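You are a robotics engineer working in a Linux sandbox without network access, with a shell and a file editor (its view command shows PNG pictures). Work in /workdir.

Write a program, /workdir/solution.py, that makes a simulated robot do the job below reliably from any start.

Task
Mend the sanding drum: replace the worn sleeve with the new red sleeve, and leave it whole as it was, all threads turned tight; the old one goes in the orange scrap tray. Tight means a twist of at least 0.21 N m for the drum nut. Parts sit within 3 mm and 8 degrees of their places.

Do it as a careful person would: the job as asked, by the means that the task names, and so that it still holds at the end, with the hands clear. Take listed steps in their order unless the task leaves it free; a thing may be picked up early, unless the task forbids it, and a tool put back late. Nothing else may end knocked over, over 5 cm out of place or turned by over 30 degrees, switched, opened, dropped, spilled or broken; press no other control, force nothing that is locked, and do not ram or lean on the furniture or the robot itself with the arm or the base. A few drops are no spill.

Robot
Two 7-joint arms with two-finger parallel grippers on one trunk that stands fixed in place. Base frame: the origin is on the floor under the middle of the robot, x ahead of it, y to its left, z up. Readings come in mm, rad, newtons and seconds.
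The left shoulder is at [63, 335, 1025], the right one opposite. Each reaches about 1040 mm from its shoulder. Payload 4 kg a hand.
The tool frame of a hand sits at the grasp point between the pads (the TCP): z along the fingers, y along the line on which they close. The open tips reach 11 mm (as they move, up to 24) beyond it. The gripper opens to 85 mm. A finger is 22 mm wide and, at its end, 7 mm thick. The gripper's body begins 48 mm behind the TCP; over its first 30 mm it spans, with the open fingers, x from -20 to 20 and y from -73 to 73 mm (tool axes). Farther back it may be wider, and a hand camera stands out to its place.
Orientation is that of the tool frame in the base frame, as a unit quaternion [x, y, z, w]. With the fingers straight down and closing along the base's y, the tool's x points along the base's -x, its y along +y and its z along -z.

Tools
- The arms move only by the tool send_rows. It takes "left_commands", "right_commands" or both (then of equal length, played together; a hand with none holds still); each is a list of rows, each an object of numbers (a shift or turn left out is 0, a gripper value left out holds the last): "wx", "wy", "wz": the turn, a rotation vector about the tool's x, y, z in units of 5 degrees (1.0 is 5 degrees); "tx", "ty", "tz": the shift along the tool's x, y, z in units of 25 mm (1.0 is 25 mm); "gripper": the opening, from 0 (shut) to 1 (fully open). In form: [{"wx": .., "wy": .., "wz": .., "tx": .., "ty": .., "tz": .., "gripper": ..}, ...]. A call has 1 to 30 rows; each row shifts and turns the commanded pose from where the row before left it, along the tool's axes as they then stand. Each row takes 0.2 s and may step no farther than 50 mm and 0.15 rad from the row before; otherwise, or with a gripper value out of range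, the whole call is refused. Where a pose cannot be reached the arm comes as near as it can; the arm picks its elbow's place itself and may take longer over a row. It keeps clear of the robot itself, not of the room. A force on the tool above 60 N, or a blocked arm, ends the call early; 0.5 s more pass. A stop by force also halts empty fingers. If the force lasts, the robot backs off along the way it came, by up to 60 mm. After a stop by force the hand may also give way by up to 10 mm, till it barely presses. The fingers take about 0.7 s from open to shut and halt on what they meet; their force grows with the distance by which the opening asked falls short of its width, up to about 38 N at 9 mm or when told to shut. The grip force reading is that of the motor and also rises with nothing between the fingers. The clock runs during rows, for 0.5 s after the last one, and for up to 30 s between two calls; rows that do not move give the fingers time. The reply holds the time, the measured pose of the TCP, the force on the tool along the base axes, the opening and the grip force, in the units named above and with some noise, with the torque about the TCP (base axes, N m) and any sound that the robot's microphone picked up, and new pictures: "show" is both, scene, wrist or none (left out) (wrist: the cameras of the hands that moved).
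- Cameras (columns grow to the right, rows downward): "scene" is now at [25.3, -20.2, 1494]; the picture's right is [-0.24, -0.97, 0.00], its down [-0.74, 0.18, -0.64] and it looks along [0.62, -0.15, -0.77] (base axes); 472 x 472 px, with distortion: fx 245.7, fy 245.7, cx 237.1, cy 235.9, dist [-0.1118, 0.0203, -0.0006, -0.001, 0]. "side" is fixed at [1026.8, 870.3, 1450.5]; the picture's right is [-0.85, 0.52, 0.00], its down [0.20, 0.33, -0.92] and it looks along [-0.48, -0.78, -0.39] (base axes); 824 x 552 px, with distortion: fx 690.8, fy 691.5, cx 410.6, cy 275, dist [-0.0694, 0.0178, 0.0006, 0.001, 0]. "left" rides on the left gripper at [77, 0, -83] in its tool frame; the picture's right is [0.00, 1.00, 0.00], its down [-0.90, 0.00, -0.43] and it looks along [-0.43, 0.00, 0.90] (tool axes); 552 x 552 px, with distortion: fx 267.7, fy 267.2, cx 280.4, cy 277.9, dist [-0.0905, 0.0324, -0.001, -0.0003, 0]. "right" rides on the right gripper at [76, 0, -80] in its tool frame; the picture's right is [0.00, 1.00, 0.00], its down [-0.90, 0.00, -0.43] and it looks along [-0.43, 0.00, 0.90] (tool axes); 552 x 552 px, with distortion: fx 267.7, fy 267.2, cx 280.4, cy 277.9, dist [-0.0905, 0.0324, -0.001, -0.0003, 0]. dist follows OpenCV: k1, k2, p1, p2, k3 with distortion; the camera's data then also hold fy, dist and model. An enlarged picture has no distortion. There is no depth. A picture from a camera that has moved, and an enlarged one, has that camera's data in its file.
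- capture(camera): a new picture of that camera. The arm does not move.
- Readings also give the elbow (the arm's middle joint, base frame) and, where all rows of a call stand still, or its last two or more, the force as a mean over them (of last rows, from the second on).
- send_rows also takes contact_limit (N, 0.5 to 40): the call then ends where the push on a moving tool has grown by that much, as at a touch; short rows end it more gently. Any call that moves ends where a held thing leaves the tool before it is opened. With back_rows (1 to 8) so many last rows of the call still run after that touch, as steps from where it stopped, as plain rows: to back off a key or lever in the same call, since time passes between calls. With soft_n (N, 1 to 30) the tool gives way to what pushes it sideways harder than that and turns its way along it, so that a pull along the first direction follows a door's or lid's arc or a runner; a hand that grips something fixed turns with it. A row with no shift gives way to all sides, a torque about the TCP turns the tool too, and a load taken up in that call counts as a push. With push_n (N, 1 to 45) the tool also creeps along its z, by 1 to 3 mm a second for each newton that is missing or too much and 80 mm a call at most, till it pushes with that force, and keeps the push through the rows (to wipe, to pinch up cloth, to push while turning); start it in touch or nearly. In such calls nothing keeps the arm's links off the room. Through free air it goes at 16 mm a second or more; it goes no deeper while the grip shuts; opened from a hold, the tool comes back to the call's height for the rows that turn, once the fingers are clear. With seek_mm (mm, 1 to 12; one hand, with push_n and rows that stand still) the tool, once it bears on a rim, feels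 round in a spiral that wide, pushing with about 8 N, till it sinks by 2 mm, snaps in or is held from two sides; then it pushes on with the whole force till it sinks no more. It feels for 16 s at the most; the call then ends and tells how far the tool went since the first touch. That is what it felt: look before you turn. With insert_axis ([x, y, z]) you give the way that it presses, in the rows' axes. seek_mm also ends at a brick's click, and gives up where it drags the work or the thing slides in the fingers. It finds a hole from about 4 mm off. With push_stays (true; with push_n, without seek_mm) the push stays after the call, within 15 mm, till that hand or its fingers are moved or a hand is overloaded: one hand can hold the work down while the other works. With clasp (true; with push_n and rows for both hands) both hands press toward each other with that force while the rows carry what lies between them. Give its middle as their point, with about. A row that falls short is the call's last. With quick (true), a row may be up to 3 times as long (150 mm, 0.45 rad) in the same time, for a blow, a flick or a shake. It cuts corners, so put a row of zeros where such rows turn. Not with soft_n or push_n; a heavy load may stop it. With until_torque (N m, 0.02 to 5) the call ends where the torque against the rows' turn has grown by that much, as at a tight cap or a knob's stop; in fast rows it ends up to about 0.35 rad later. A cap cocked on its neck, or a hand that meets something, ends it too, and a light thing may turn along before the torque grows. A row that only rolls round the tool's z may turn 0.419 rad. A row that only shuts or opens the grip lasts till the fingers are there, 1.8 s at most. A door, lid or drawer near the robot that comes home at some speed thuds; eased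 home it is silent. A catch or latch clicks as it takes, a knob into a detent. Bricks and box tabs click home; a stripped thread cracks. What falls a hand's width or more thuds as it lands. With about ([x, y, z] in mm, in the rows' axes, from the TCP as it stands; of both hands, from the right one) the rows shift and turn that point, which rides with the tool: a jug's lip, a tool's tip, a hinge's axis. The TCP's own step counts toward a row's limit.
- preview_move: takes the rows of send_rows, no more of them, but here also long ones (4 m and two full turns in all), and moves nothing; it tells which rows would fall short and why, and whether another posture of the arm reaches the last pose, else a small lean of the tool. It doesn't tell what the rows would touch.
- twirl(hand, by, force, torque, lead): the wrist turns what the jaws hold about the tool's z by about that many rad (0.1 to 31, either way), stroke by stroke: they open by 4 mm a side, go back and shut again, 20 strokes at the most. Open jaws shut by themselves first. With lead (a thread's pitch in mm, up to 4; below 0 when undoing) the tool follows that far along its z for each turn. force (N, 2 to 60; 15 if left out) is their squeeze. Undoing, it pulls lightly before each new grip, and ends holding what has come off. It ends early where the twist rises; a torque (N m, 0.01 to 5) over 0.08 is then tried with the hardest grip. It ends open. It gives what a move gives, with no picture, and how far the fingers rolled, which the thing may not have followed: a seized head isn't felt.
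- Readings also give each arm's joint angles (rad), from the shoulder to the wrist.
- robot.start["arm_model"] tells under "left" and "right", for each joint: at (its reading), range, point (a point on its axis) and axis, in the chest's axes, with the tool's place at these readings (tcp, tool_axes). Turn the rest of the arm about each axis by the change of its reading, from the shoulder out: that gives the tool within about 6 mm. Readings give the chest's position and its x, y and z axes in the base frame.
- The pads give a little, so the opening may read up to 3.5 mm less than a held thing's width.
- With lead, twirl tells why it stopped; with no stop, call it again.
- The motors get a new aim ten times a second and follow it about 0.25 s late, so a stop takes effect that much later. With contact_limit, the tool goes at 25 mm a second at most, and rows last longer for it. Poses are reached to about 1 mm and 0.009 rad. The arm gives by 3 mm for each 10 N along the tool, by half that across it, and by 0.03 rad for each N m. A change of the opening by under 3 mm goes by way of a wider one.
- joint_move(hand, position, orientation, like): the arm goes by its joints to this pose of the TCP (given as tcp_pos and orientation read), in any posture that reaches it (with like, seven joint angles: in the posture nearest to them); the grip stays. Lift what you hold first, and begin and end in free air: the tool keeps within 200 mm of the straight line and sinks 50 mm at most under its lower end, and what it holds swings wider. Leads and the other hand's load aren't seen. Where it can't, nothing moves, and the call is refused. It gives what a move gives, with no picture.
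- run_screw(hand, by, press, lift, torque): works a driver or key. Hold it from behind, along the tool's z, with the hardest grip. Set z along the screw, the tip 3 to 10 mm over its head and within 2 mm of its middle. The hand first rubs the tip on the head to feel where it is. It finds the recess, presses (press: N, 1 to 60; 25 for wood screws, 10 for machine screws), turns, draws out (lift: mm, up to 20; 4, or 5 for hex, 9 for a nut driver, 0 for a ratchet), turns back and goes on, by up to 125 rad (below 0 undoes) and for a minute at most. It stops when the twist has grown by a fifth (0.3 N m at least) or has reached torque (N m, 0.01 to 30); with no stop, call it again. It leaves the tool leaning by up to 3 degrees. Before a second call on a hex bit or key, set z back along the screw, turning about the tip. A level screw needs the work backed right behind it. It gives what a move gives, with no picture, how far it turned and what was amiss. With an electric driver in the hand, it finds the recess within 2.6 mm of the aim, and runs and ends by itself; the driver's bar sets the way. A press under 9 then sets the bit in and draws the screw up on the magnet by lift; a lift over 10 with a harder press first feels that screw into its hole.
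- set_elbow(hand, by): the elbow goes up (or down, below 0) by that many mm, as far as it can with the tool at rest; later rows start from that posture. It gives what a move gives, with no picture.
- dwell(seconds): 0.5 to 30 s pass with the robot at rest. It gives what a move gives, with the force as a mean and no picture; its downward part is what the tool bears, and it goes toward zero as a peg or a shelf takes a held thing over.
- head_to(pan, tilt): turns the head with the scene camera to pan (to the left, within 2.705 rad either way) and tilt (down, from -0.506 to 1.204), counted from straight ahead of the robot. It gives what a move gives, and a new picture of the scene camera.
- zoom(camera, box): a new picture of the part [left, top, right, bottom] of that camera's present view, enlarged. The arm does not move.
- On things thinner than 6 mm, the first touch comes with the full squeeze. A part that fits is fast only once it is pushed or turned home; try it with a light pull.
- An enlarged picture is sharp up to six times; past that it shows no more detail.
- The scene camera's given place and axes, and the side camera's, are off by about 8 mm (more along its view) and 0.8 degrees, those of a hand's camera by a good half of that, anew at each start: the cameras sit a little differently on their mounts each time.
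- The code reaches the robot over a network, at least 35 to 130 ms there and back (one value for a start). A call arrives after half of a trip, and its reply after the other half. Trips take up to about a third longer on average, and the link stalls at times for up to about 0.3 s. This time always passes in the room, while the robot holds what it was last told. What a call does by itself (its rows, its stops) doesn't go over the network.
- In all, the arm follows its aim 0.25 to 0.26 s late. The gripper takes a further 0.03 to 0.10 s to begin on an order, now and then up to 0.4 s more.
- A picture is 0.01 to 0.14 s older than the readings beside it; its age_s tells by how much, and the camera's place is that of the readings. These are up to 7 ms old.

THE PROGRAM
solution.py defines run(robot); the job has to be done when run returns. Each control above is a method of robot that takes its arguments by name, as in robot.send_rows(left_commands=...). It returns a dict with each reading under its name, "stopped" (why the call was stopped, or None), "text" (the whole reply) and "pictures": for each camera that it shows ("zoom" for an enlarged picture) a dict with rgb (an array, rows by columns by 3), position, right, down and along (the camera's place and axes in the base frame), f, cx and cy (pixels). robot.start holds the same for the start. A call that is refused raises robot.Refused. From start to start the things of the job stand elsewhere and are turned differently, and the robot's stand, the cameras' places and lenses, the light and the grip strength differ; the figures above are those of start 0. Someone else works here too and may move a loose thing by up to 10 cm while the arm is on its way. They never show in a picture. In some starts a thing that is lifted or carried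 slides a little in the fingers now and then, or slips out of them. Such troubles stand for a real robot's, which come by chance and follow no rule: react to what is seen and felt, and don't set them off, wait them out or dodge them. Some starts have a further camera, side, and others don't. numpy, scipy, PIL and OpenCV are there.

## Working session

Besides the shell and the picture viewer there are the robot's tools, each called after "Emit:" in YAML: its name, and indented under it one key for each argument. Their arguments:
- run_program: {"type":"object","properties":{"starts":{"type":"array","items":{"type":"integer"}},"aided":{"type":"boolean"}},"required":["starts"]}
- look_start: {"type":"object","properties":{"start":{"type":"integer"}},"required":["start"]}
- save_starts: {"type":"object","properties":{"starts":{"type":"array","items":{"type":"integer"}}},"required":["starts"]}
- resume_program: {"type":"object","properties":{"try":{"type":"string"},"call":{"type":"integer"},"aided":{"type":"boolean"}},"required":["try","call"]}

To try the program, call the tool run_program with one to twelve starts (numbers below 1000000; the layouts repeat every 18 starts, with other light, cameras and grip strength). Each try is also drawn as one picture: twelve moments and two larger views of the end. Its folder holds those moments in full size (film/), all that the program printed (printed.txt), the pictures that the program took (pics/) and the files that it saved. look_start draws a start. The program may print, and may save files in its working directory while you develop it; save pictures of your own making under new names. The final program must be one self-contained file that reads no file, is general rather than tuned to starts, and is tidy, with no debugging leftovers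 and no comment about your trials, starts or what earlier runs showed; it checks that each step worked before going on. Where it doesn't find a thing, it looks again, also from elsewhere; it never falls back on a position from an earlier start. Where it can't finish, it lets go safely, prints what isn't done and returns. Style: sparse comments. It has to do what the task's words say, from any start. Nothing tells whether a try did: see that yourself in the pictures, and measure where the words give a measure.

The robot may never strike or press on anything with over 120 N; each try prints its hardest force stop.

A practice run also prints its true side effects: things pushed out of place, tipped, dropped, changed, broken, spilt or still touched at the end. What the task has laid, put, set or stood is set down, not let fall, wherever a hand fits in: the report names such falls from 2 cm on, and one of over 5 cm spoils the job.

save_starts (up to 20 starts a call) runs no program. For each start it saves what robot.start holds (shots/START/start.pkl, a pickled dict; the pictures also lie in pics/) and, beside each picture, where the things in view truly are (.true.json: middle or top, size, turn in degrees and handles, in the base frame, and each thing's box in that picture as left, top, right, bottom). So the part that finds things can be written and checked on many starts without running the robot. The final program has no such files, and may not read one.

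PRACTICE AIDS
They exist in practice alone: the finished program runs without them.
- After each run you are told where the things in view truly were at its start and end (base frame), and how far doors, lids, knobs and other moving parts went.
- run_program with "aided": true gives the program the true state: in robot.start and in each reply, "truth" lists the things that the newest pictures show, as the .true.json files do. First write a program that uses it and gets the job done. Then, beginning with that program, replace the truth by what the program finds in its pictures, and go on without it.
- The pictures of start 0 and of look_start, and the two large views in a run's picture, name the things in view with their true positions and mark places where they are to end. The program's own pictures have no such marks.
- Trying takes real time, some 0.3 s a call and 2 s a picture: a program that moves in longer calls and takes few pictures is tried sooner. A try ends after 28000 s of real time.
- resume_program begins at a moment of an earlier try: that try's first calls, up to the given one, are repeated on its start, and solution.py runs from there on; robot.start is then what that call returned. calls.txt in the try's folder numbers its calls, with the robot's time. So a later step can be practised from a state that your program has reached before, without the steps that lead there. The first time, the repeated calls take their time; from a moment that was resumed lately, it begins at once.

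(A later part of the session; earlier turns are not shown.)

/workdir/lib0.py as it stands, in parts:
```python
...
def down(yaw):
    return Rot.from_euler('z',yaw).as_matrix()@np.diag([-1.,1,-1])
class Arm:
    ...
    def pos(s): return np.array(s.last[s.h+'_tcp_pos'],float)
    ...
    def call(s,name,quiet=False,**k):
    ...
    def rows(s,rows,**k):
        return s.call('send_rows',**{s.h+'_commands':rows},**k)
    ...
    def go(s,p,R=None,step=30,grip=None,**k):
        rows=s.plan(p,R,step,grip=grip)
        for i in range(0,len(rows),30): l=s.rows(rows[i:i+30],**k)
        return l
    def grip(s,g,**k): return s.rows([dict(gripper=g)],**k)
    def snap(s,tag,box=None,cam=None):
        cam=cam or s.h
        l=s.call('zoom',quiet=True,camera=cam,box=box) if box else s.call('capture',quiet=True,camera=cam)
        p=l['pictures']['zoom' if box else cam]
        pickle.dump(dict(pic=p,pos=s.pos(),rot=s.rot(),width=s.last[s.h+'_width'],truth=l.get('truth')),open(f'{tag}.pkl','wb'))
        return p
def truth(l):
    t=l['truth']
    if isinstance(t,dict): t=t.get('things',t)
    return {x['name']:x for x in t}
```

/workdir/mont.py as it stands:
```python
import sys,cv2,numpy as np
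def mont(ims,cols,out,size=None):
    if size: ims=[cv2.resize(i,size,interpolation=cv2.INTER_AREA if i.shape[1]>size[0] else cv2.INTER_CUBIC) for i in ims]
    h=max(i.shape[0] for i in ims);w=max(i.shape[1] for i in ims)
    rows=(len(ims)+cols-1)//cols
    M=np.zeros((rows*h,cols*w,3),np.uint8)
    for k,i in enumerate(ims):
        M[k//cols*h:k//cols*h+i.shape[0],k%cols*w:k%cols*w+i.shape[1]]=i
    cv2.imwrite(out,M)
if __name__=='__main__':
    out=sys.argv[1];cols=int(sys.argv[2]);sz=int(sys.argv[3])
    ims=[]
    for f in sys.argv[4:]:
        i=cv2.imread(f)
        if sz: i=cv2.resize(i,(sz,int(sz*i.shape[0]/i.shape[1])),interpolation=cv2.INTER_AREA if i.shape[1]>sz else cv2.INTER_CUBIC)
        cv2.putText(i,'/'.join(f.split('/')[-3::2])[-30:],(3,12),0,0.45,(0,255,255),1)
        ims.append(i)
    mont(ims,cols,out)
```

Emit:
resume_program:
  try: "003_start0"
  call: 13
  aided: true

```text
start 0: the program ran to its end; ended at 375 s after 13 calls; force stops 0; side effects: none; picture: runs/004_start0/film.png
truly, at the start (base frame, mm): new red sleeve middle [426.0, 37.0, 823.0], turned -143.0 degrees; blue parting ring middle [583.0, -11.0, 879.0], turned 135.0 degrees; yellow sleeve middle [583.0, -11.0, 896.0], turned 135.0 degrees; pressure plate middle [583.0, -11.0, 913.0], turned 135.0 degrees; drum nut middle [583.0, -11.0, 924.0], turned 135.0 degrees; worn sleeve middle [583.0, -11.0, 862.0], turned 135.0 degrees; scrap top [679.0, -106.0, 814.0], turned 135.0 degrees; drum arbor middle [583.0, -11.0, 870.0], turned 135.0 degrees; drum repair board middle [562.0, -32.0, 819.0], turned 135.0 degrees
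truly, at the end (base frame, mm): new red sleeve middle [407.0, -58.0, 823.0], turned -102.0 degrees; blue parting ring middle [568.0, -13.0, 879.0], turned -165.0 degrees; yellow sleeve middle [568.0, -13.0, 896.0], turned -165.0 degrees; pressure plate middle [568.0, -13.0, 913.0], turned -165.0 degrees; drum nut middle [568.0, -14.0, 931.0], turned 19.0 degrees; worn sleeve middle [568.0, -13.0, 862.0], turned -165.0 degrees; scrap top [706.0, -37.0, 814.0], turned 174.0 degrees; drum arbor middle [568.0, -13.0, 870.0], turned -175.0 degrees; drum repair board middle [570.0, -44.0, 819.0], turned -176.0 degrees; orange scrap tray middle [706.0, -37.0, 824.0], turned 174.0 degrees; hilt button middle [766.0, 110.0, 838.0], slid to -0.0 (shut 0.0, open 2.0); prop hilt middle [798.0, 69.0, 818.0], turned 48.0 degrees; paste wax tin lid middle [849.0, 156.0, 830.0], turned 135.0 degrees; paste wax tin middle [849.0, 156.0, 816.0], turned 135.0 degrees; wooden mallet middle [764.0, 354.0, 829.0], turned -139.0 degrees
truly, parts that move: hilt button slides from 0 (shut) to 2 (open) mm: -0 at the start, -0 to -0 on the way, -0 at the end
dwell t 83.0 [583.2, -10.8, 946.5] [-0.46 -0.12 29.07] F [0.0, -0.5, -0.2] M [-0.01, 0.01, -0.03] w 44.5 0.0 q7 2.81 stop None
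twirl t 152.3 [583.4, -10.8, 949.4] [ 0.23 -0.23 29.32] F [-0.5, 0.2, 0.2] M [0.01, -0.02, 0.01] w 44.5 0.1 q7 2.822 stop None
    ['fingers rolled: -12.566', 'strokes: 5']
     drum nut [583.0, -11.0, 929.0] 155.0 0
     drum arbor [583.0, -11.0, 870.0] 141.0 0
twirl t 221.9 [582.8, -10.6, 951.9] [-0.12  0.35 28.6 ] F [-0.3, -0.1, 0.1] M [0.03, 0.0, 0.01] w 44.5 0.1 q7 2.817 stop None
    ['fingers rolled: -12.566', 'strokes: 5']
     drum nut [583.0, -11.0, 931.0] 153.0 0
     drum arbor [583.0, -11.0, 870.0] 141.0 0
twirl t 305.9 [581.3, -11.4, 955.7] [-0.34  0.34 -9.98] F [-0.1, 0.4, -0.6] M [0.02, 0.01, 0.01] w 44.5 0.0 q7 2.197 stop it turns too hard, or the strokes slip, at about 0.54 N m
    ['fingers rolled: -11.24', 'strokes: 8', 'stopped: it turns too hard, or the strokes slip, at about 0.54 N m']
     drum nut [578.0, -11.0, 931.0] 3.0 0
     drum arbor [578.0, -11.0, 870.0] 168.0 0
twirl t 373.1 [573.8, -11.6, 962.1] [  -0.29   -0.58 -132.97] F [-0.1, -0.2, 0.9] M [-0.01, 0.03, -0.02] w 0.0 22.2 q7 0.22 stop the grip shut on nothing
    ['fingers rolled: -7.208', 'strokes: 5', 'stopped: the grip shut on nothing']
     drum nut [570.0, -15.0, 931.0] 20.0 1
     drum arbor [569.0, -14.0, 870.0] -175.0 1
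capture ['stopped', 'text', 'taken', 'truth', 'pictures'] taken
send_rows t 375.1 [574.1, -12.1, 992.5] [  -0.15   -0.58 -132.97] F [-0.3, 1.3, 0.2] M [0.01, 0.0, 0.01] w 0.0 21.8 q7 0.225 stop None
    ["right joints allow a turn about the tool's z of: [3.665, -3.142]"]
capture ['stopped', 'text', 'taken', 'truth', 'pictures'] taken
zoom ['stopped', 'text', '3.38 times; it has an f, cx and cy of its own', 'truth', 'pictures'] 3.38 times; it has an f, cx and cy of its own
```

```bash
cd /workdir; ls runs/004_start0/pics runs/004_start0/film; python3 mont.py v/a.png 3 600 $(ls runs/004_start0/pics/*.png | grep -v 000_)
```

```text
runs/004_start0/film:
00_0s.png
01_5s.png
02_5s.png
03_11s.png
04_82s.png
05_152s.png
06_152s.png
07_222s.png
08_306s.png
09_373s.png
10_373s.png
11_375s.png

runs/004_start0/pics:
021_right.json
021_right.png
024_right.json
024_right.png
027_right.json
027_right.png
030_right.json
030_right.png
031_right.json
031_right.png
033_right.json
033_right.png
034_zoom.json
034_zoom.png
```

View /workdir/v/a.png

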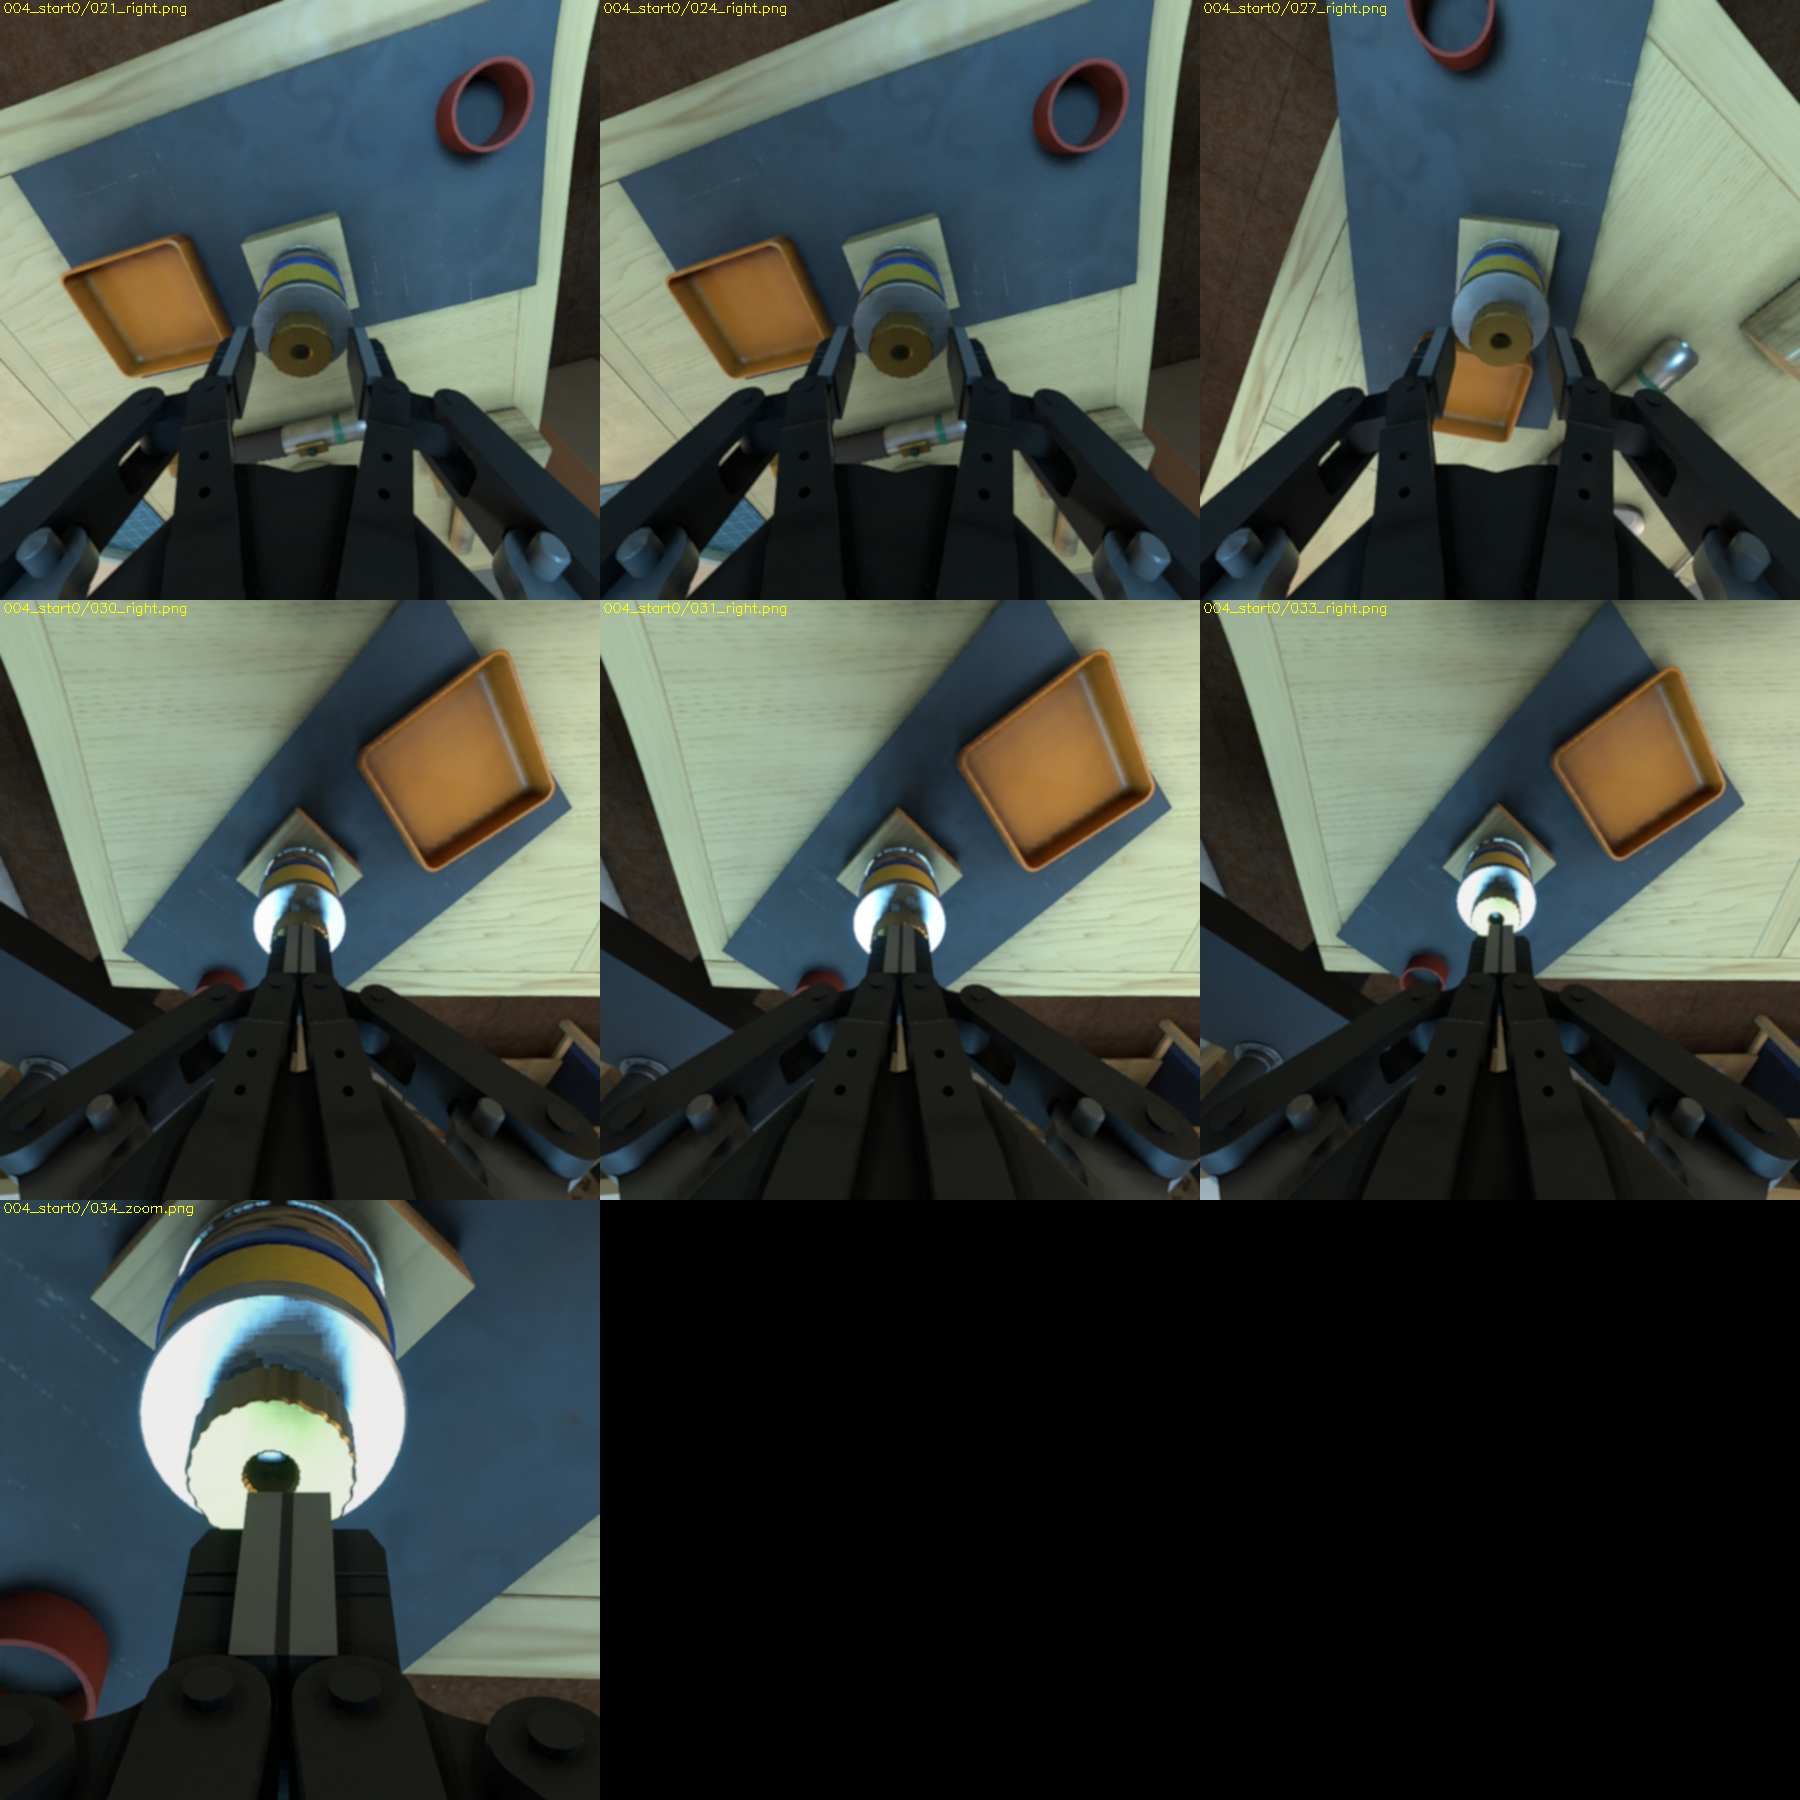

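```bash
cd /workdir; cat runs/004_start0/calls.txt; cat > solution.py <<'E'
exec(open('/workdir/lib0.py').read())
def show(l,names=('drum nut','drum arbor')):
    try:
        T=truth(l)
        print('    ',[(T[n]['centre'],T[n]['yaw'],T[n]['tilt']) for n in names if n in T])
    except Exception as e: print('notruth',e)
def run(robot):
    a=Arm(robot,'right')
    a.call('dwell',seconds=0.5)
    for k in range(4):
        a.rows([dict(wz=4.7)]*(12 if k==0 else 12))
        a.grip(0.1)
        a.call('dwell',seconds=0.5)
        for i in range(4):
            a.rows([dict(wz=-4.7,tz=-0.08/25)]*3+[{}]*3,until_torque=0.3)
            show(robot.capture(camera='right'))
        a.rows([dict(tz=-1/25)]+[{}]*3)
        a.rows([dict(tz=-1/25)]+[{}]*3)
        show(robot.capture(camera='right'))
        a.rows([dict(tz=2/25)]+[{}]*3)
        a.grip(0.5)
E
```

```text
1 2.5 s send_rows
2 5.3 s send_rows
3 6.0 s send_rows
4 6.1 s capture
5 6.2 s zoom
6 7.5 s send_rows
7 7.6 s capture
8 7.7 s zoom
9 8.5 s send_rows
10 9.8 s send_rows
11 11.4 s dwell
12 11.4 s capture
13 82.0 s twirl
14 83.0 s dwell
15 152.3 s twirl
16 152.3 s capture
17 221.9 s twirl
18 222.0 s capture
19 305.9 s twirl
20 305.9 s capture
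21 373.1 s twirl
22 373.2 s capture
23 373.3 s capture
24 375.1 s send_rows
25 375.1 s capture
26 375.2 s zoom
```

Emit:
resume_program:
  try: "004_start0"
  call: 16
  aided: true

```text
start 0: the program ran to its end; ended at 239 s after 65 calls; force stops 0; side effects: none; picture: runs/005_start0/film.png
truly, at the start (base frame, mm): new red sleeve middle [426.0, 37.0, 823.0], turned -143.0 degrees; blue parting ring middle [583.0, -11.0, 879.0], turned 135.0 degrees; yellow sleeve middle [583.0, -11.0, 896.0], turned 135.0 degrees; pressure plate middle [583.0, -11.0, 913.0], turned 135.0 degrees; drum nut middle [583.0, -11.0, 924.0], turned 135.0 degrees; worn sleeve middle [583.0, -11.0, 862.0], turned 135.0 degrees; scrap top [679.0, -106.0, 814.0], turned 135.0 degrees; drum arbor middle [583.0, -11.0, 870.0], turned 135.0 degrees; drum repair board middle [562.0, -32.0, 819.0], turned 135.0 degrees
truly, at the end (base frame, mm): new red sleeve middle [426.0, 37.0, 823.0], turned -143.0 degrees; blue parting ring middle [583.0, -11.0, 879.0], turned 140.0 degrees; yellow sleeve middle [583.0, -11.0, 896.0], turned 140.0 degrees; pressure plate middle [583.0, -10.0, 913.0], turned 140.0 degrees; drum nut middle [583.0, -11.0, 931.0], turned -158.0 degrees; worn sleeve middle [583.0, -11.0, 862.0], turned 140.0 degrees; scrap top [679.0, -106.0, 814.0], turned 135.0 degrees; drum arbor middle [583.0, -11.0, 870.0], turned 139.0 degrees; drum repair board middle [562.0, -32.0, 819.0], turned 135.0 degrees; orange scrap tray middle [679.0, -106.0, 824.0], turned 135.0 degrees; hilt button middle [754.0, 96.0, 839.0], slid to -0.0 (shut 0.0, open 2.0); prop hilt middle [792.0, 62.0, 818.0], turned 138.0 degrees; paste wax tin lid middle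 [849.0, 156.0, 830.0], turned 135.0 degrees; paste wax tin middle [849.0, 156.0, 816.0], turned 135.0 degrees; wooden mallet middle [764.0, 354.0, 829.0], turned -139.0 degrees
truly, parts that move: hilt button slides from 0 (shut) to 2 (open) mm: -0 at the start, -0 to -0 on the way, -0 at the end
5] M [-0.01, -0.02, 0.03] w 42.8 0.1 q7 -1.424 stop None
    ["right joints allow a turn about the tool's z of: [1.745, -4.887]"]
send_rows t 223.7 [583.8, -10.6, 954.1] [  0.    -0.4  106.83] F [0.3, -0.7, -0.2] M [-0.01, -0.01, 0.02] w 29.7 38.4 q7 -1.424 stop None
    ["right joints allow a turn about the tool's z of: [1.745, -4.887]"]
dwell t 224.8 [583.9, -10.6, 954.1] [  0.    -0.4  106.83] F [0.0, 0.1, -0.9] M [0.02, 0.02, -0.03] w 29.7 38.6 q7 -1.424 stop None
send_rows t 226.9 [583.8, -10.9, 954.2] [ -0.18  -0.18 177.14] F [-1.1, -0.5, 0.8] M [-0.01, 0.0, -0.02] w 29.7 38.6 q7 -0.546 stop None
    ["right joints allow a turn about the tool's z of: [2.793, -4.014]"]
     [([584.0, -11.0, 931.0], -9.0, 0), ([583.0, -11.0, 870.0], 140.0, 0)]
send_rows t 229.1 [583.0, -10.8, 954.3] [   0.27    0.14 -112.33] F [0.0, -1.6, 0.0] M [0.01, 0.01, 0.02] w 29.7 37.4 q7 0.325 stop None
    ["right joints allow a turn about the tool's z of: [3.84, -2.967]"]
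     [([583.0, -11.0, 931.0], 62.0, 1), ([583.0, -11.0, 870.0], 140.0, 0)]
send_rows t 231.5 [584.0, -11.5, 954.3] [  0.35   0.23 -41.84] F [-0.3, -0.3, -0.1] M [0.02, 0.04, -0.01] w 29.7 37.6 q7 1.443 stop None
    ["right joints allow a turn about the tool's z of: [4.887, -1.745]"]
     [([584.0, -11.0, 931.0], 132.0, 1), ([583.0, -11.0, 870.0], 140.0, 0)]
send_rows t 234.0 [583.6, -11.0, 954.5] [ 0.46  0.   28.82] F [0.1, -0.2, -1.0] M [0.0, 0.01, 0.0] w 29.7 38.0 q7 2.611 stop None
    ["right joints allow a turn about the tool's z of: [6.109, -0.524]"]
     [([583.0, -11.0, 932.0], -157.0, 1), ([583.0, -11.0, 870.0], 139.0, 0)]
send_rows t 235.5 [583.3, -10.9, 955.8] [ 0.46  0.   28.82] F [0.6, 1.0, -0.6] M [0.0, 0.01, 0.01] w 29.7 37.6 q7 2.611 stop None
    ["right joints allow a turn about the tool's z of: [6.109, -0.524]"]
send_rows t 236.8 [583.3, -11.1, 956.4] [ 0.46  0.   28.82] F [1.0, 0.1, -1.1] M [0.0, 0.01, -0.02] w 29.7 37.2 q7 2.611 stop None
    ["right joints allow a turn about the tool's z of: [6.109, -0.524]"]
     [([583.0, -11.0, 933.0], -157.0, 1), ([583.0, -11.0, 870.0], 139.0, 0)]
send_rows t 238.3 [583.0, -10.8, 954.4] [ 0.46  0.   28.82] F [0.4, 0.8, 0.2] M [-0.01, 0.02, -0.01] w 29.7 37.8 q7 2.608 stop None
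    ["right joints allow a turn about the tool's z of: [6.109, -0.524]"]
send_rows t 239.3 [583.0, -10.8, 954.5] [ 0.46  0.   28.82] F [0.6, 0.0, 0.3] M [-0.02, 0.0, -0.01] w 42.5 0.1 q7 2.608 stop None
    ["right joints allow a turn about the tool's z of: [6.109, -0.524]"]
```

```bash
cd /workdir; grep -v "joints allow" runs/005_start0/printed.txt | cut -c1-170
```

```text
dwell t 153.2 [583.3, -10.6, 950.3] [ 0.35 -0.12 28.71] F [0.0, -0.5, -0.2] M [-0.01, 0.01, -0.03] w 44.5 0.0 q7 2.815 stop None
send_rows t 158.3 [583.3, -10.4, 950.4] [ -0.13  -0.4  106.58] F [0.3, -0.1, -0.1] M [-0.02, -0.03, 0.03] w 44.5 0.1 q7 -1.381 stop None
send_rows t 159.4 [583.2, -10.4, 950.2] [  0.    -0.27 106.67] F [-0.3, -1.5, -0.4] M [0.01, -0.01, 0.01] w 30.0 37.7 q7 -1.381 stop None
dwell t 160.5 [583.2, -10.4, 950.2] [  0.    -0.27 106.67] F [0.7, -0.1, 0.3] M [0.02, 0.03, 0.02] w 30.0 37.4 q7 -1.381 stop None
send_rows t 162.7 [583.2, -10.9, 950.4] [ -0.18  -0.35 177.14] F [0.4, 0.6, 0.0] M [0.0, 0.01, -0.04] w 30.0 38.0 q7 -0.485 stop None
     [([584.0, -11.0, 929.0], -135.0, 0), ([583.0, -11.0, 870.0], 141.0, 0)]
send_rows t 164.8 [583.2, -10.9, 950.7] [   0.27    0.27 -112.02] F [0.0, -0.3, 0.4] M [-0.02, 0.0, 0.01] w 30.0 37.8 q7 0.379 stop None
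     [([583.0, -11.0, 929.0], -64.0, 0), ([583.0, -11.0, 870.0], 141.0, 0)]
send_rows t 167.2 [583.7, -11.2, 950.8] [  0.12   0.12 -41.69] F [0.1, -0.5, -1.3] M [-0.05, -0.04, 0.04] w 30.0 37.9 q7 1.47 stop None
     [([583.0, -11.0, 929.0], 6.0, 0), ([583.0, -11.0, 870.0], 141.0, 0)]
send_rows t 169.7 [583.5, -10.7, 951.1] [ 0.12 -0.12 28.82] F [0.1, -0.2, 0.6] M [-0.04, 0.01, -0.02] w 30.0 38.3 q7 2.611 stop None
     [([583.0, -11.0, 930.0], 77.0, 0), ([583.0, -11.0, 870.0], 141.0, 0)]
send_rows t 171.2 [583.6, -10.7, 951.1] [ 0.12 -0.12 28.71] F [0.5, -0.9, -2.0] M [-0.02, -0.01, -0.04] w 30.0 37.7 q7 2.609 stop None
send_rows t 172.6 [583.7, -10.8, 951.2] [ 0.12 -0.12 28.71] F [-0.3, -0.6, -4.2] M [0.03, -0.02, -0.02] w 30.0 38.4 q7 2.611 stop None
     [([583.0, -11.0, 930.0], 77.0, 0), ([583.0, -11.0, 870.0], 141.0, 0)]
send_rows t 174.0 [583.7, -10.8, 951.2] [ 0.12 -0.12 28.71] F [0.0, -0.6, -3.2] M [0.0, 0.03, -0.03] w 30.0 37.6 q7 2.611 stop None
send_rows t 175.0 [583.8, -10.4, 952.1] [ 0.12 -0.12 28.71] F [0.2, -0.2, 0.1] M [-0.01, 0.01, 0.0] w 42.7 0.1 q7 2.613 stop None
send_rows t 179.7 [583.4, -10.7, 951.3] [ -0.13  -0.4  106.51] F [0.6, -0.6, 0.1] M [0.03, -0.03, -0.05] w 42.7 0.2 q7 -1.386 stop None
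send_rows t 180.7 [582.9, -10.0, 950.9] [ -0.13  -0.4  106.58] F [-0.2, 1.0, -0.2] M [-0.04, 0.01, 0.0] w 29.6 38.6 q7 -1.386 stop None
dwell t 181.8 [582.9, -10.1, 950.9] [ -0.13  -0.4  106.58] F [0.6, 1.0, 0.4] M [0.0, -0.01, 0.03] w 29.6 38.1 q7 -1.386 stop None
send_rows t 183.9 [583.7, -11.0, 951.3] [  0.    -0.18 177.25] F [-1.0, -2.2, 0.3] M [-0.02, 0.02, -0.03] w 29.6 38.3 q7 -0.49 stop None
     [([584.0, -11.0, 930.0], 147.0, 1), ([584.0, -11.0, 870.0], 141.0, 1)]
send_rows t 186.0 [583.3, -10.9, 951.6] [   0.27   -0.   -112.27] F [-1.7, -2.1, 0.3] M [-0.07, 0.05, -0.03] w 29.6 37.9 q7 0.37 stop None
     [([584.0, -10.0, 930.0], -143.0, 0), ([583.0, -11.0, 870.0], 141.0, 0)]
send_rows t 188.5 [583.8, -11.0, 951.8] [  0.23   0.12 -41.84] F [0.1, 0.2, 0.3] M [0.01, 0.01, 0.01] w 29.6 37.7 q7 1.464 stop None
     [([583.0, -11.0, 930.0], -72.0, 0), ([583.0, -11.0, 870.0], 141.0, 0)]
send_rows t 190.9 [583.7, -10.7, 952.1] [ 0.23  0.   28.82] F [0.8, 0.0, -0.4] M [-0.02, 0.03, 0.02] w 29.6 38.3 q7 2.621 stop None
     [([583.0, -11.0, 931.0], -2.0, 0), ([583.0, -11.0, 870.0], 141.0, 0)]
send_rows t 192.4 [583.8, -10.6, 952.1] [ 0.23  0.12 28.82] F [0.6, 1.0, -2.3] M [0.0, -0.03, 0.02] w 29.6 38.2 q7 2.623 stop None
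send_rows t 193.8 [583.9, -10.6, 952.1] [ 0.23  0.12 28.82] F [-0.1, 0.6, -4.3] M [-0.04, 0.0, 0.02] w 29.6 37.7 q7 2.623 stop None
     [([583.0, -11.0, 931.0], -2.0, 0), ([583.0, -11.0, 870.0], 141.0, 0)]
send_rows t 195.2 [583.4, -10.3, 952.1] [ 0.    0.   28.82] F [1.6, 0.4, -1.8] M [-0.07, -0.04, -0.05] w 29.6 37.6 q7 2.62 stop None
send_rows t 196.2 [583.2, -10.5, 952.4] [ 0.46 -0.23 28.82] F [0.2, -0.1, -0.1] M [0.0, 0.03, -0.01] w 42.4 0.2 q7 2.616 stop None
send_rows t 201.1 [583.3, -10.7, 952.6] [  0.13  -0.4  106.67] F [0.6, 0.6, -0.1] M [0.03, 0.0, -0.02] w 42.4 0.1 q7 -1.407 stop None
send_rows t 202.3 [583.3, -10.8, 952.4] [  0.27  -0.27 106.83] F [-0.7, -0.4, -0.3] M [0.02, 0.01, 0.0] w 30.3 37.9 q7 -1.407 stop None
dwell t 203.3 [583.3, -10.8, 952.4] [  0.27  -0.27 106.83] F [-0.1, -0.6, 0.1] M [-0.02, 0.05, 0.01] w 30.3 37.9 q7 -1.405 stop None
send_rows t 205.4 [583.4, -10.9, 952.7] [ -0.18  -0.18 177.25] F [-0.8, 0.9, 0.6] M [0.03, 0.02, 0.01] w 30.3 38.3 q7 -0.527 stop None
     [([583.0, -11.0, 931.0], 69.0, 0), ([583.0, -11.0, 870.0], 141.0, 0)]
send_rows t 207.6 [583.3, -10.9, 952.9] [   0.27    0.27 -112.17] F [-0.3, -0.2, 0.0] M [-0.01, 0.02, 0.0] w 30.3 37.7 q7 0.342 stop None
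     [([583.0, -11.0, 931.0], 139.0, 0), ([583.0, -11.0, 870.0], 141.0, 0)]
send_rows t 210.1 [583.2, -10.7, 953.4] [  0.47   0.   -41.94] F [0.3, 1.2, -0.3] M [0.02, -0.05, -0.03] w 30.3 37.6 q7 1.461 stop None
     [([583.0, -10.0, 932.0], -150.0, 1), ([583.0, -11.0, 870.0], 141.0, 0)]
send_rows t 212.5 [583.9, -10.6, 953.0] [ 0.46 -0.12 28.96] F [0.7, 0.0, -0.5] M [0.01, -0.01, -0.01] w 30.3 37.9 q7 2.62 stop None
     [([584.0, -10.0, 931.0], -80.0, 1), ([583.0, -11.0, 870.0], 141.0, 0)]
send_rows t 214.0 [583.8, -10.5, 954.9] [ 0.46 -0.12 28.96] F [0.4, -0.5, -0.7] M [-0.02, -0.02, 0.0] w 30.3 37.8 q7 2.621 stop None
send_rows t 215.4 [583.9, -10.6, 955.7] [ 0.46 -0.12 28.96] F [-0.1, 0.2, 0.4] M [0.02, -0.02, 0.01] w 30.3 38.1 q7 2.621 stop None
     [([584.0, -10.0, 934.0], -80.0, 1), ([583.0, -11.0, 870.0], 141.0, 0)]
send_rows t 216.8 [583.7, -10.4, 953.6] [ 0.46 -0.12 28.96] F [0.4, -0.5, -0.2] M [0.0, 0.01, 0.01] w 30.3 38.1 q7 2.62 stop None
send_rows t 217.8 [583.7, -10.4, 953.7] [ 0.46 -0.12 28.96] F [-0.2, 0.3, -0.2] M [0.02, 0.03, 0.0] w 42.8 0.1 q7 2.62 stop None
send_rows t 222.6 [584.0, -10.6, 954.4] [  0.    -0.4  106.58] F [-0.8, -0.2, -0.5] M [-0.01, -0.02, 0.03] w 42.8 0.1 q7 -1.424 stop None
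send_rows t 223.7 [583.8, -10.6, 954.1] [  0.    -0.4  106.83] F [0.3, -0.7, -0.2] M [-0.01, -0.01, 0.02] w 29.7 38.4 q7 -1.424 stop None
dwell t 224.8 [583.9, -10.6, 954.1] [  0.    -0.4  106.83] F [0.0, 0.1, -0.9] M [0.02, 0.02, -0.03] w 29.7 38.6 q7 -1.424 stop None
send_rows t 226.9 [583.8, -10.9, 954.2] [ -0.18  -0.18 177.14] F [-1.1, -0.5, 0.8] M [-0.01, 0.0, -0.02] w 29.7 38.6 q7 -0.546 stop None
     [([584.0, -11.0, 931.0], -9.0, 0), ([583.0, -11.0, 870.0], 140.0, 0)]
send_rows t 229.1 [583.0, -10.8, 954.3] [   0.27    0.14 -112.33] F [0.0, -1.6, 0.0] M [0.01, 0.01, 0.02] w 29.7 37.4 q7 0.325 stop None
     [([583.0, -11.0, 931.0], 62.0, 1), ([583.0, -11.0, 870.0], 140.0, 0)]
send_rows t 231.5 [584.0, -11.5, 954.3] [  0.35   0.23 -41.84] F [-0.3, -0.3, -0.1] M [0.02, 0.04, -0.01] w 29.7 37.6 q7 1.443 stop None
     [([584.0, -11.0, 931.0], 132.0, 1), ([583.0, -11.0, 870.0], 140.0, 0)]
send_rows t 234.0 [583.6, -11.0, 954.5] [ 0.46  0.   28.82] F [0.1, -0.2, -1.0] M [0.0, 0.01, 0.0] w 29.7 38.0 q7 2.611 stop None
     [([583.0, -11.0, 932.0], -157.0, 1), ([583.0, -11.0, 870.0], 139.0, 0)]
send_rows t 235.5 [583.3, -10.9, 955.8] [ 0.46  0.   28.82] F [0.6, 1.0, -0.6] M [0.0, 0.01, 0.01] w 29.7 37.6 q7 2.611 stop None
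send_rows t 236.8 [583.3, -11.1, 956.4] [ 0.46  0.   28.82] F [1.0, 0.1, -1.1] M [0.0, 0.01, -0.02] w 29.7 37.2 q7 2.611 stop None
     [([583.0, -11.0, 933.0], -157.0, 1), ([583.0, -11.0, 870.0], 139.0, 0)]
send_rows t 238.3 [583.0, -10.8, 954.4] [ 0.46  0.   28.82] F [0.4, 0.8, 0.2] M [-0.01, 0.02, -0.01] w 29.7 37.8 q7 2.608 stop None
send_rows t 239.3 [583.0, -10.8, 954.5] [ 0.46  0.   28.82] F [0.6, 0.0, 0.3] M [-0.02, 0.0, -0.01] w 42.5 0.1 q7 2.608 stop None
```

```bash
cd /workdir; tail -3 runs/005_start0/calls.txt; cat > solution.py <<'E'
exec(open('/workdir/lib0.py').read())
def show(l,names):
    T=truth(l)
    print('    ',[(n,T[n]['centre'],T[n]['yaw'],T[n]['tilt']) for n in names if n in T])
def reach(w): return 11+np.sqrt(57.5**2-(37-(85-w)/2)**2)-44
def run(robot):
    a=Arm(robot,'right')
    a.call('dwell',seconds=0.5)
    c=np.array([583.3,-10.6,0])
    B=np.array([562,-32.,0]);u=np.array([-.7071,.7071,0]);v=np.array([-.7071,-.7071,0])
    R=down(0)
    a.go([583.3,-10.6,950],R)
    a.grip(0.1)
    def place(tag,xy,z,name,w):
        a.go(c+[0,0,a.pos()[2]+25],step=4)
        a.go(c+[0,0,985],step=20)
        a.snap(tag+'1',[200,220,360,380])
        a.go(xy+[0,0,985],R)
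        a.go(xy+[0,0,z+10],R)
        a.go(xy+[0,0,z-4],R,step=1,contact_limit=3)
        a.grip(min(1,(w+16)/85))
        a.go(xy+[0,0,z+50],R,grip=1)
        a.snap(tag+'2',[200,220,360,380])
        a.go(xy+[0,0,985],R)
        a.go(c+[0,0,985],R)
        a.go(c+[0,0,960],R)
        a.snap(tag+'3',[200,220,360,380])
    def take(z,w):
        a.go(c+[0,0,z+reach(w)],R,step=10)
        a.go(c+[0,0,z+reach(w)],R,step=10)
        a.grip(0.)
        a.rows([{}]*3)
    place('nut',B+u*-150+v*70,810+950-924.4,'drum nut',30)
    take(910,52)
    place('plate',B+u*-80+v*65,811+reach(52),'',52)
    take(892,51)
    place('yellow',B+u*10+v*65,819+reach(51),'',51)
    take(876,54)
    place('ring',B+u*80+v*65,811+reach(54),'',54)
    take(858,51)
    place('worn',np.array([679,-106,0.]),814+9+reach(51),'',51)
    a.go([540,-10,1020],R)
    a.snap('all')
    a.snap('side',[230,310,500,460],cam='side')
    a.snap('side2',[315,315,410,410],cam='side')
E
```

```text
79 236.9 s capture
80 238.3 s send_rows
81 239.3 s send_rows
```

Emit:
resume_program:
  try: "005_start0"
  call: 81
  aided: true

```text
start 0: the program ran to its end; ended at 346 s after 88 calls; force stops 0; side effects: none; picture: runs/006_start0/film.png
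truly, at the start (base frame, mm): new red sleeve middle [426.0, 37.0, 823.0], turned -143.0 degrees; blue parting ring middle [583.0, -11.0, 879.0], turned 135.0 degrees; yellow sleeve middle [583.0, -11.0, 896.0], turned 135.0 degrees; pressure plate middle [583.0, -11.0, 913.0], turned 135.0 degrees; drum nut middle [583.0, -11.0, 924.0], turned 135.0 degrees; worn sleeve middle [583.0, -11.0, 862.0], turned 135.0 degrees; scrap top [679.0, -106.0, 814.0], turned 135.0 degrees; drum arbor middle [583.0, -11.0, 870.0], turned 135.0 degrees; drum repair board middle [562.0, -32.0, 819.0], turned 135.0 degrees
truly, at the end (base frame, mm): new red sleeve middle [426.0, 37.0, 823.0], turned -143.0 degrees; blue parting ring middle [462.0, -21.0, 814.0], turned 140.0 degrees; yellow sleeve middle [510.0, -71.0, 823.0], turned 140.0 degrees; pressure plate middle [571.0, -135.0, 814.0], turned 140.0 degrees; drum nut middle [617.0, -186.0, 817.0], turned -159.0 degrees; worn sleeve middle [679.0, -107.0, 827.0], turned 140.0 degrees; scrap top [679.0, -106.0, 814.0], turned 135.0 degrees; drum arbor middle [583.0, -10.0, 870.0], turned 139.0 degrees; drum repair board middle [562.0, -32.0, 819.0], turned 135.0 degrees; orange scrap tray middle [679.0, -106.0, 824.0], turned 135.0 degrees; hilt button middle [754.0, 96.0, 839.0], slid to -0.0 (shut 0.0, open 2.0); prop hilt middle [792.0, 62.0, 818.0], turned 138.0 degrees; paste wax tin lid middle [849.0, 156.0, 830.0], turned 135.0 degrees; wooden mallet middle [764.0, 354.0, 829.0], turned -139.0 degrees; paste wax tin middle [849.0, 156.0, 816.0], turned 135.0 degrees
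truly, parts that move: hilt button slides from 0 (shut) to 2 (open) mm: -0 at the start, -0 to -0 on the way, -0 at the end
02, 0.02, -0.03] w 51.2 37.5 q7 2.379 stop None
    ["right joints allow a turn about the tool's z of: [5.76, -0.698]"]
send_rows t 338.4 [679.9, -106.9, 846.2] [0.11 0.   0.  ] F [0.5, 0.4, 0.6] M [-0.02, -0.01, 0.0] w 51.2 38.0 q7 2.377 stop stopped in row 12 (right hand): the force on the tool changed by as much as was asked; the commanded pose now lies on the row's line, as far along as the tool got
    ["right joints allow a turn about the tool's z of: [5.76, -0.698]", "stopped in row 12 (right hand): the force on the tool changed by as much as was asked; the commanded pose now lies on the row's line, as far along as the tool got"]
send_rows t 339.4 [679.9, -106.9, 846.1] [0.11 0.   0.  ] F [0.0, -0.4, 0.3] M [0.01, -0.01, -0.02] w 67.5 0.1 q7 2.377 stop None
    ["right joints allow a turn about the tool's z of: [5.76, -0.698]"]
send_rows t 340.4 [678.1, -106.6, 894.1] [-0.34  0.    0.11] F [0.2, -0.4, -0.9] M [-0.01, 0.0, 0.02] w 85.1 0.1 q7 2.414 stop None
    ["right joints allow a turn about the tool's z of: [5.76, -0.698]"]
zoom ['stopped', 'text', '3.38 times; it has an f, cx and cy of its own', 'truth', 'pictures'] 3.38 times; it has an f, cx and cy of its own
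send_rows t 341.9 [679.4, -106.2, 982.5] [ 0.34 -0.11  0.  ] F [-0.9, -0.3, -0.3] M [0.0, -0.03, -0.02] w 85.1 0.0 q7 2.532 stop None
    ["right joints allow a turn about the tool's z of: [5.76, -0.524]"]
send_rows t 343.4 [584.5, -9.9, 986.9] [-0.34  0.11 -0.23] F [-0.5, 0.0, -0.1] M [-0.01, -0.01, 0.04] w 85.1 0.1 q7 2.183 stop None
    ["right joints allow a turn about the tool's z of: [5.585, -0.873]"]
send_rows t 344.2 [582.6, -10.4, 961.0] [ 0.34 -0.11  0.46] F [-0.2, 0.2, 0.2] M [-0.04, -0.03, 0.03] w 85.1 0.1 q7 2.147 stop None
    ["right joints allow a turn about the tool's z of: [5.585, -0.873]"]
zoom ['stopped', 'text', '3.38 times; it has an f, cx and cy of its own', 'truth', 'pictures'] 3.38 times; it has an f, cx and cy of its own
send_rows t 345.5 [540.9, -9.5, 1019.0] [-0.11  0.   -0.11] F [0.2, 0.0, -0.1] M [-0.03, 0.03, -0.01] w 85.1 0.1 q7 2.086 stop None
    ["right joints allow a turn about the tool's z of: [5.585, -1.047]"]
capture ['stopped', 'text', 'taken', 'truth', 'pictures'] taken
zoom ['stopped', 'text', '3.03 times; it has an f, cx and cy of its own', 'truth', 'pictures'] 3.03 times; it has an f, cx and cy of its own
zoom ['stopped', 'text', '5.75 times; it has an f, cx and cy of its own', 'truth', 'pictures'] 5.75 times; it has an f, cx and cy of its own
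```

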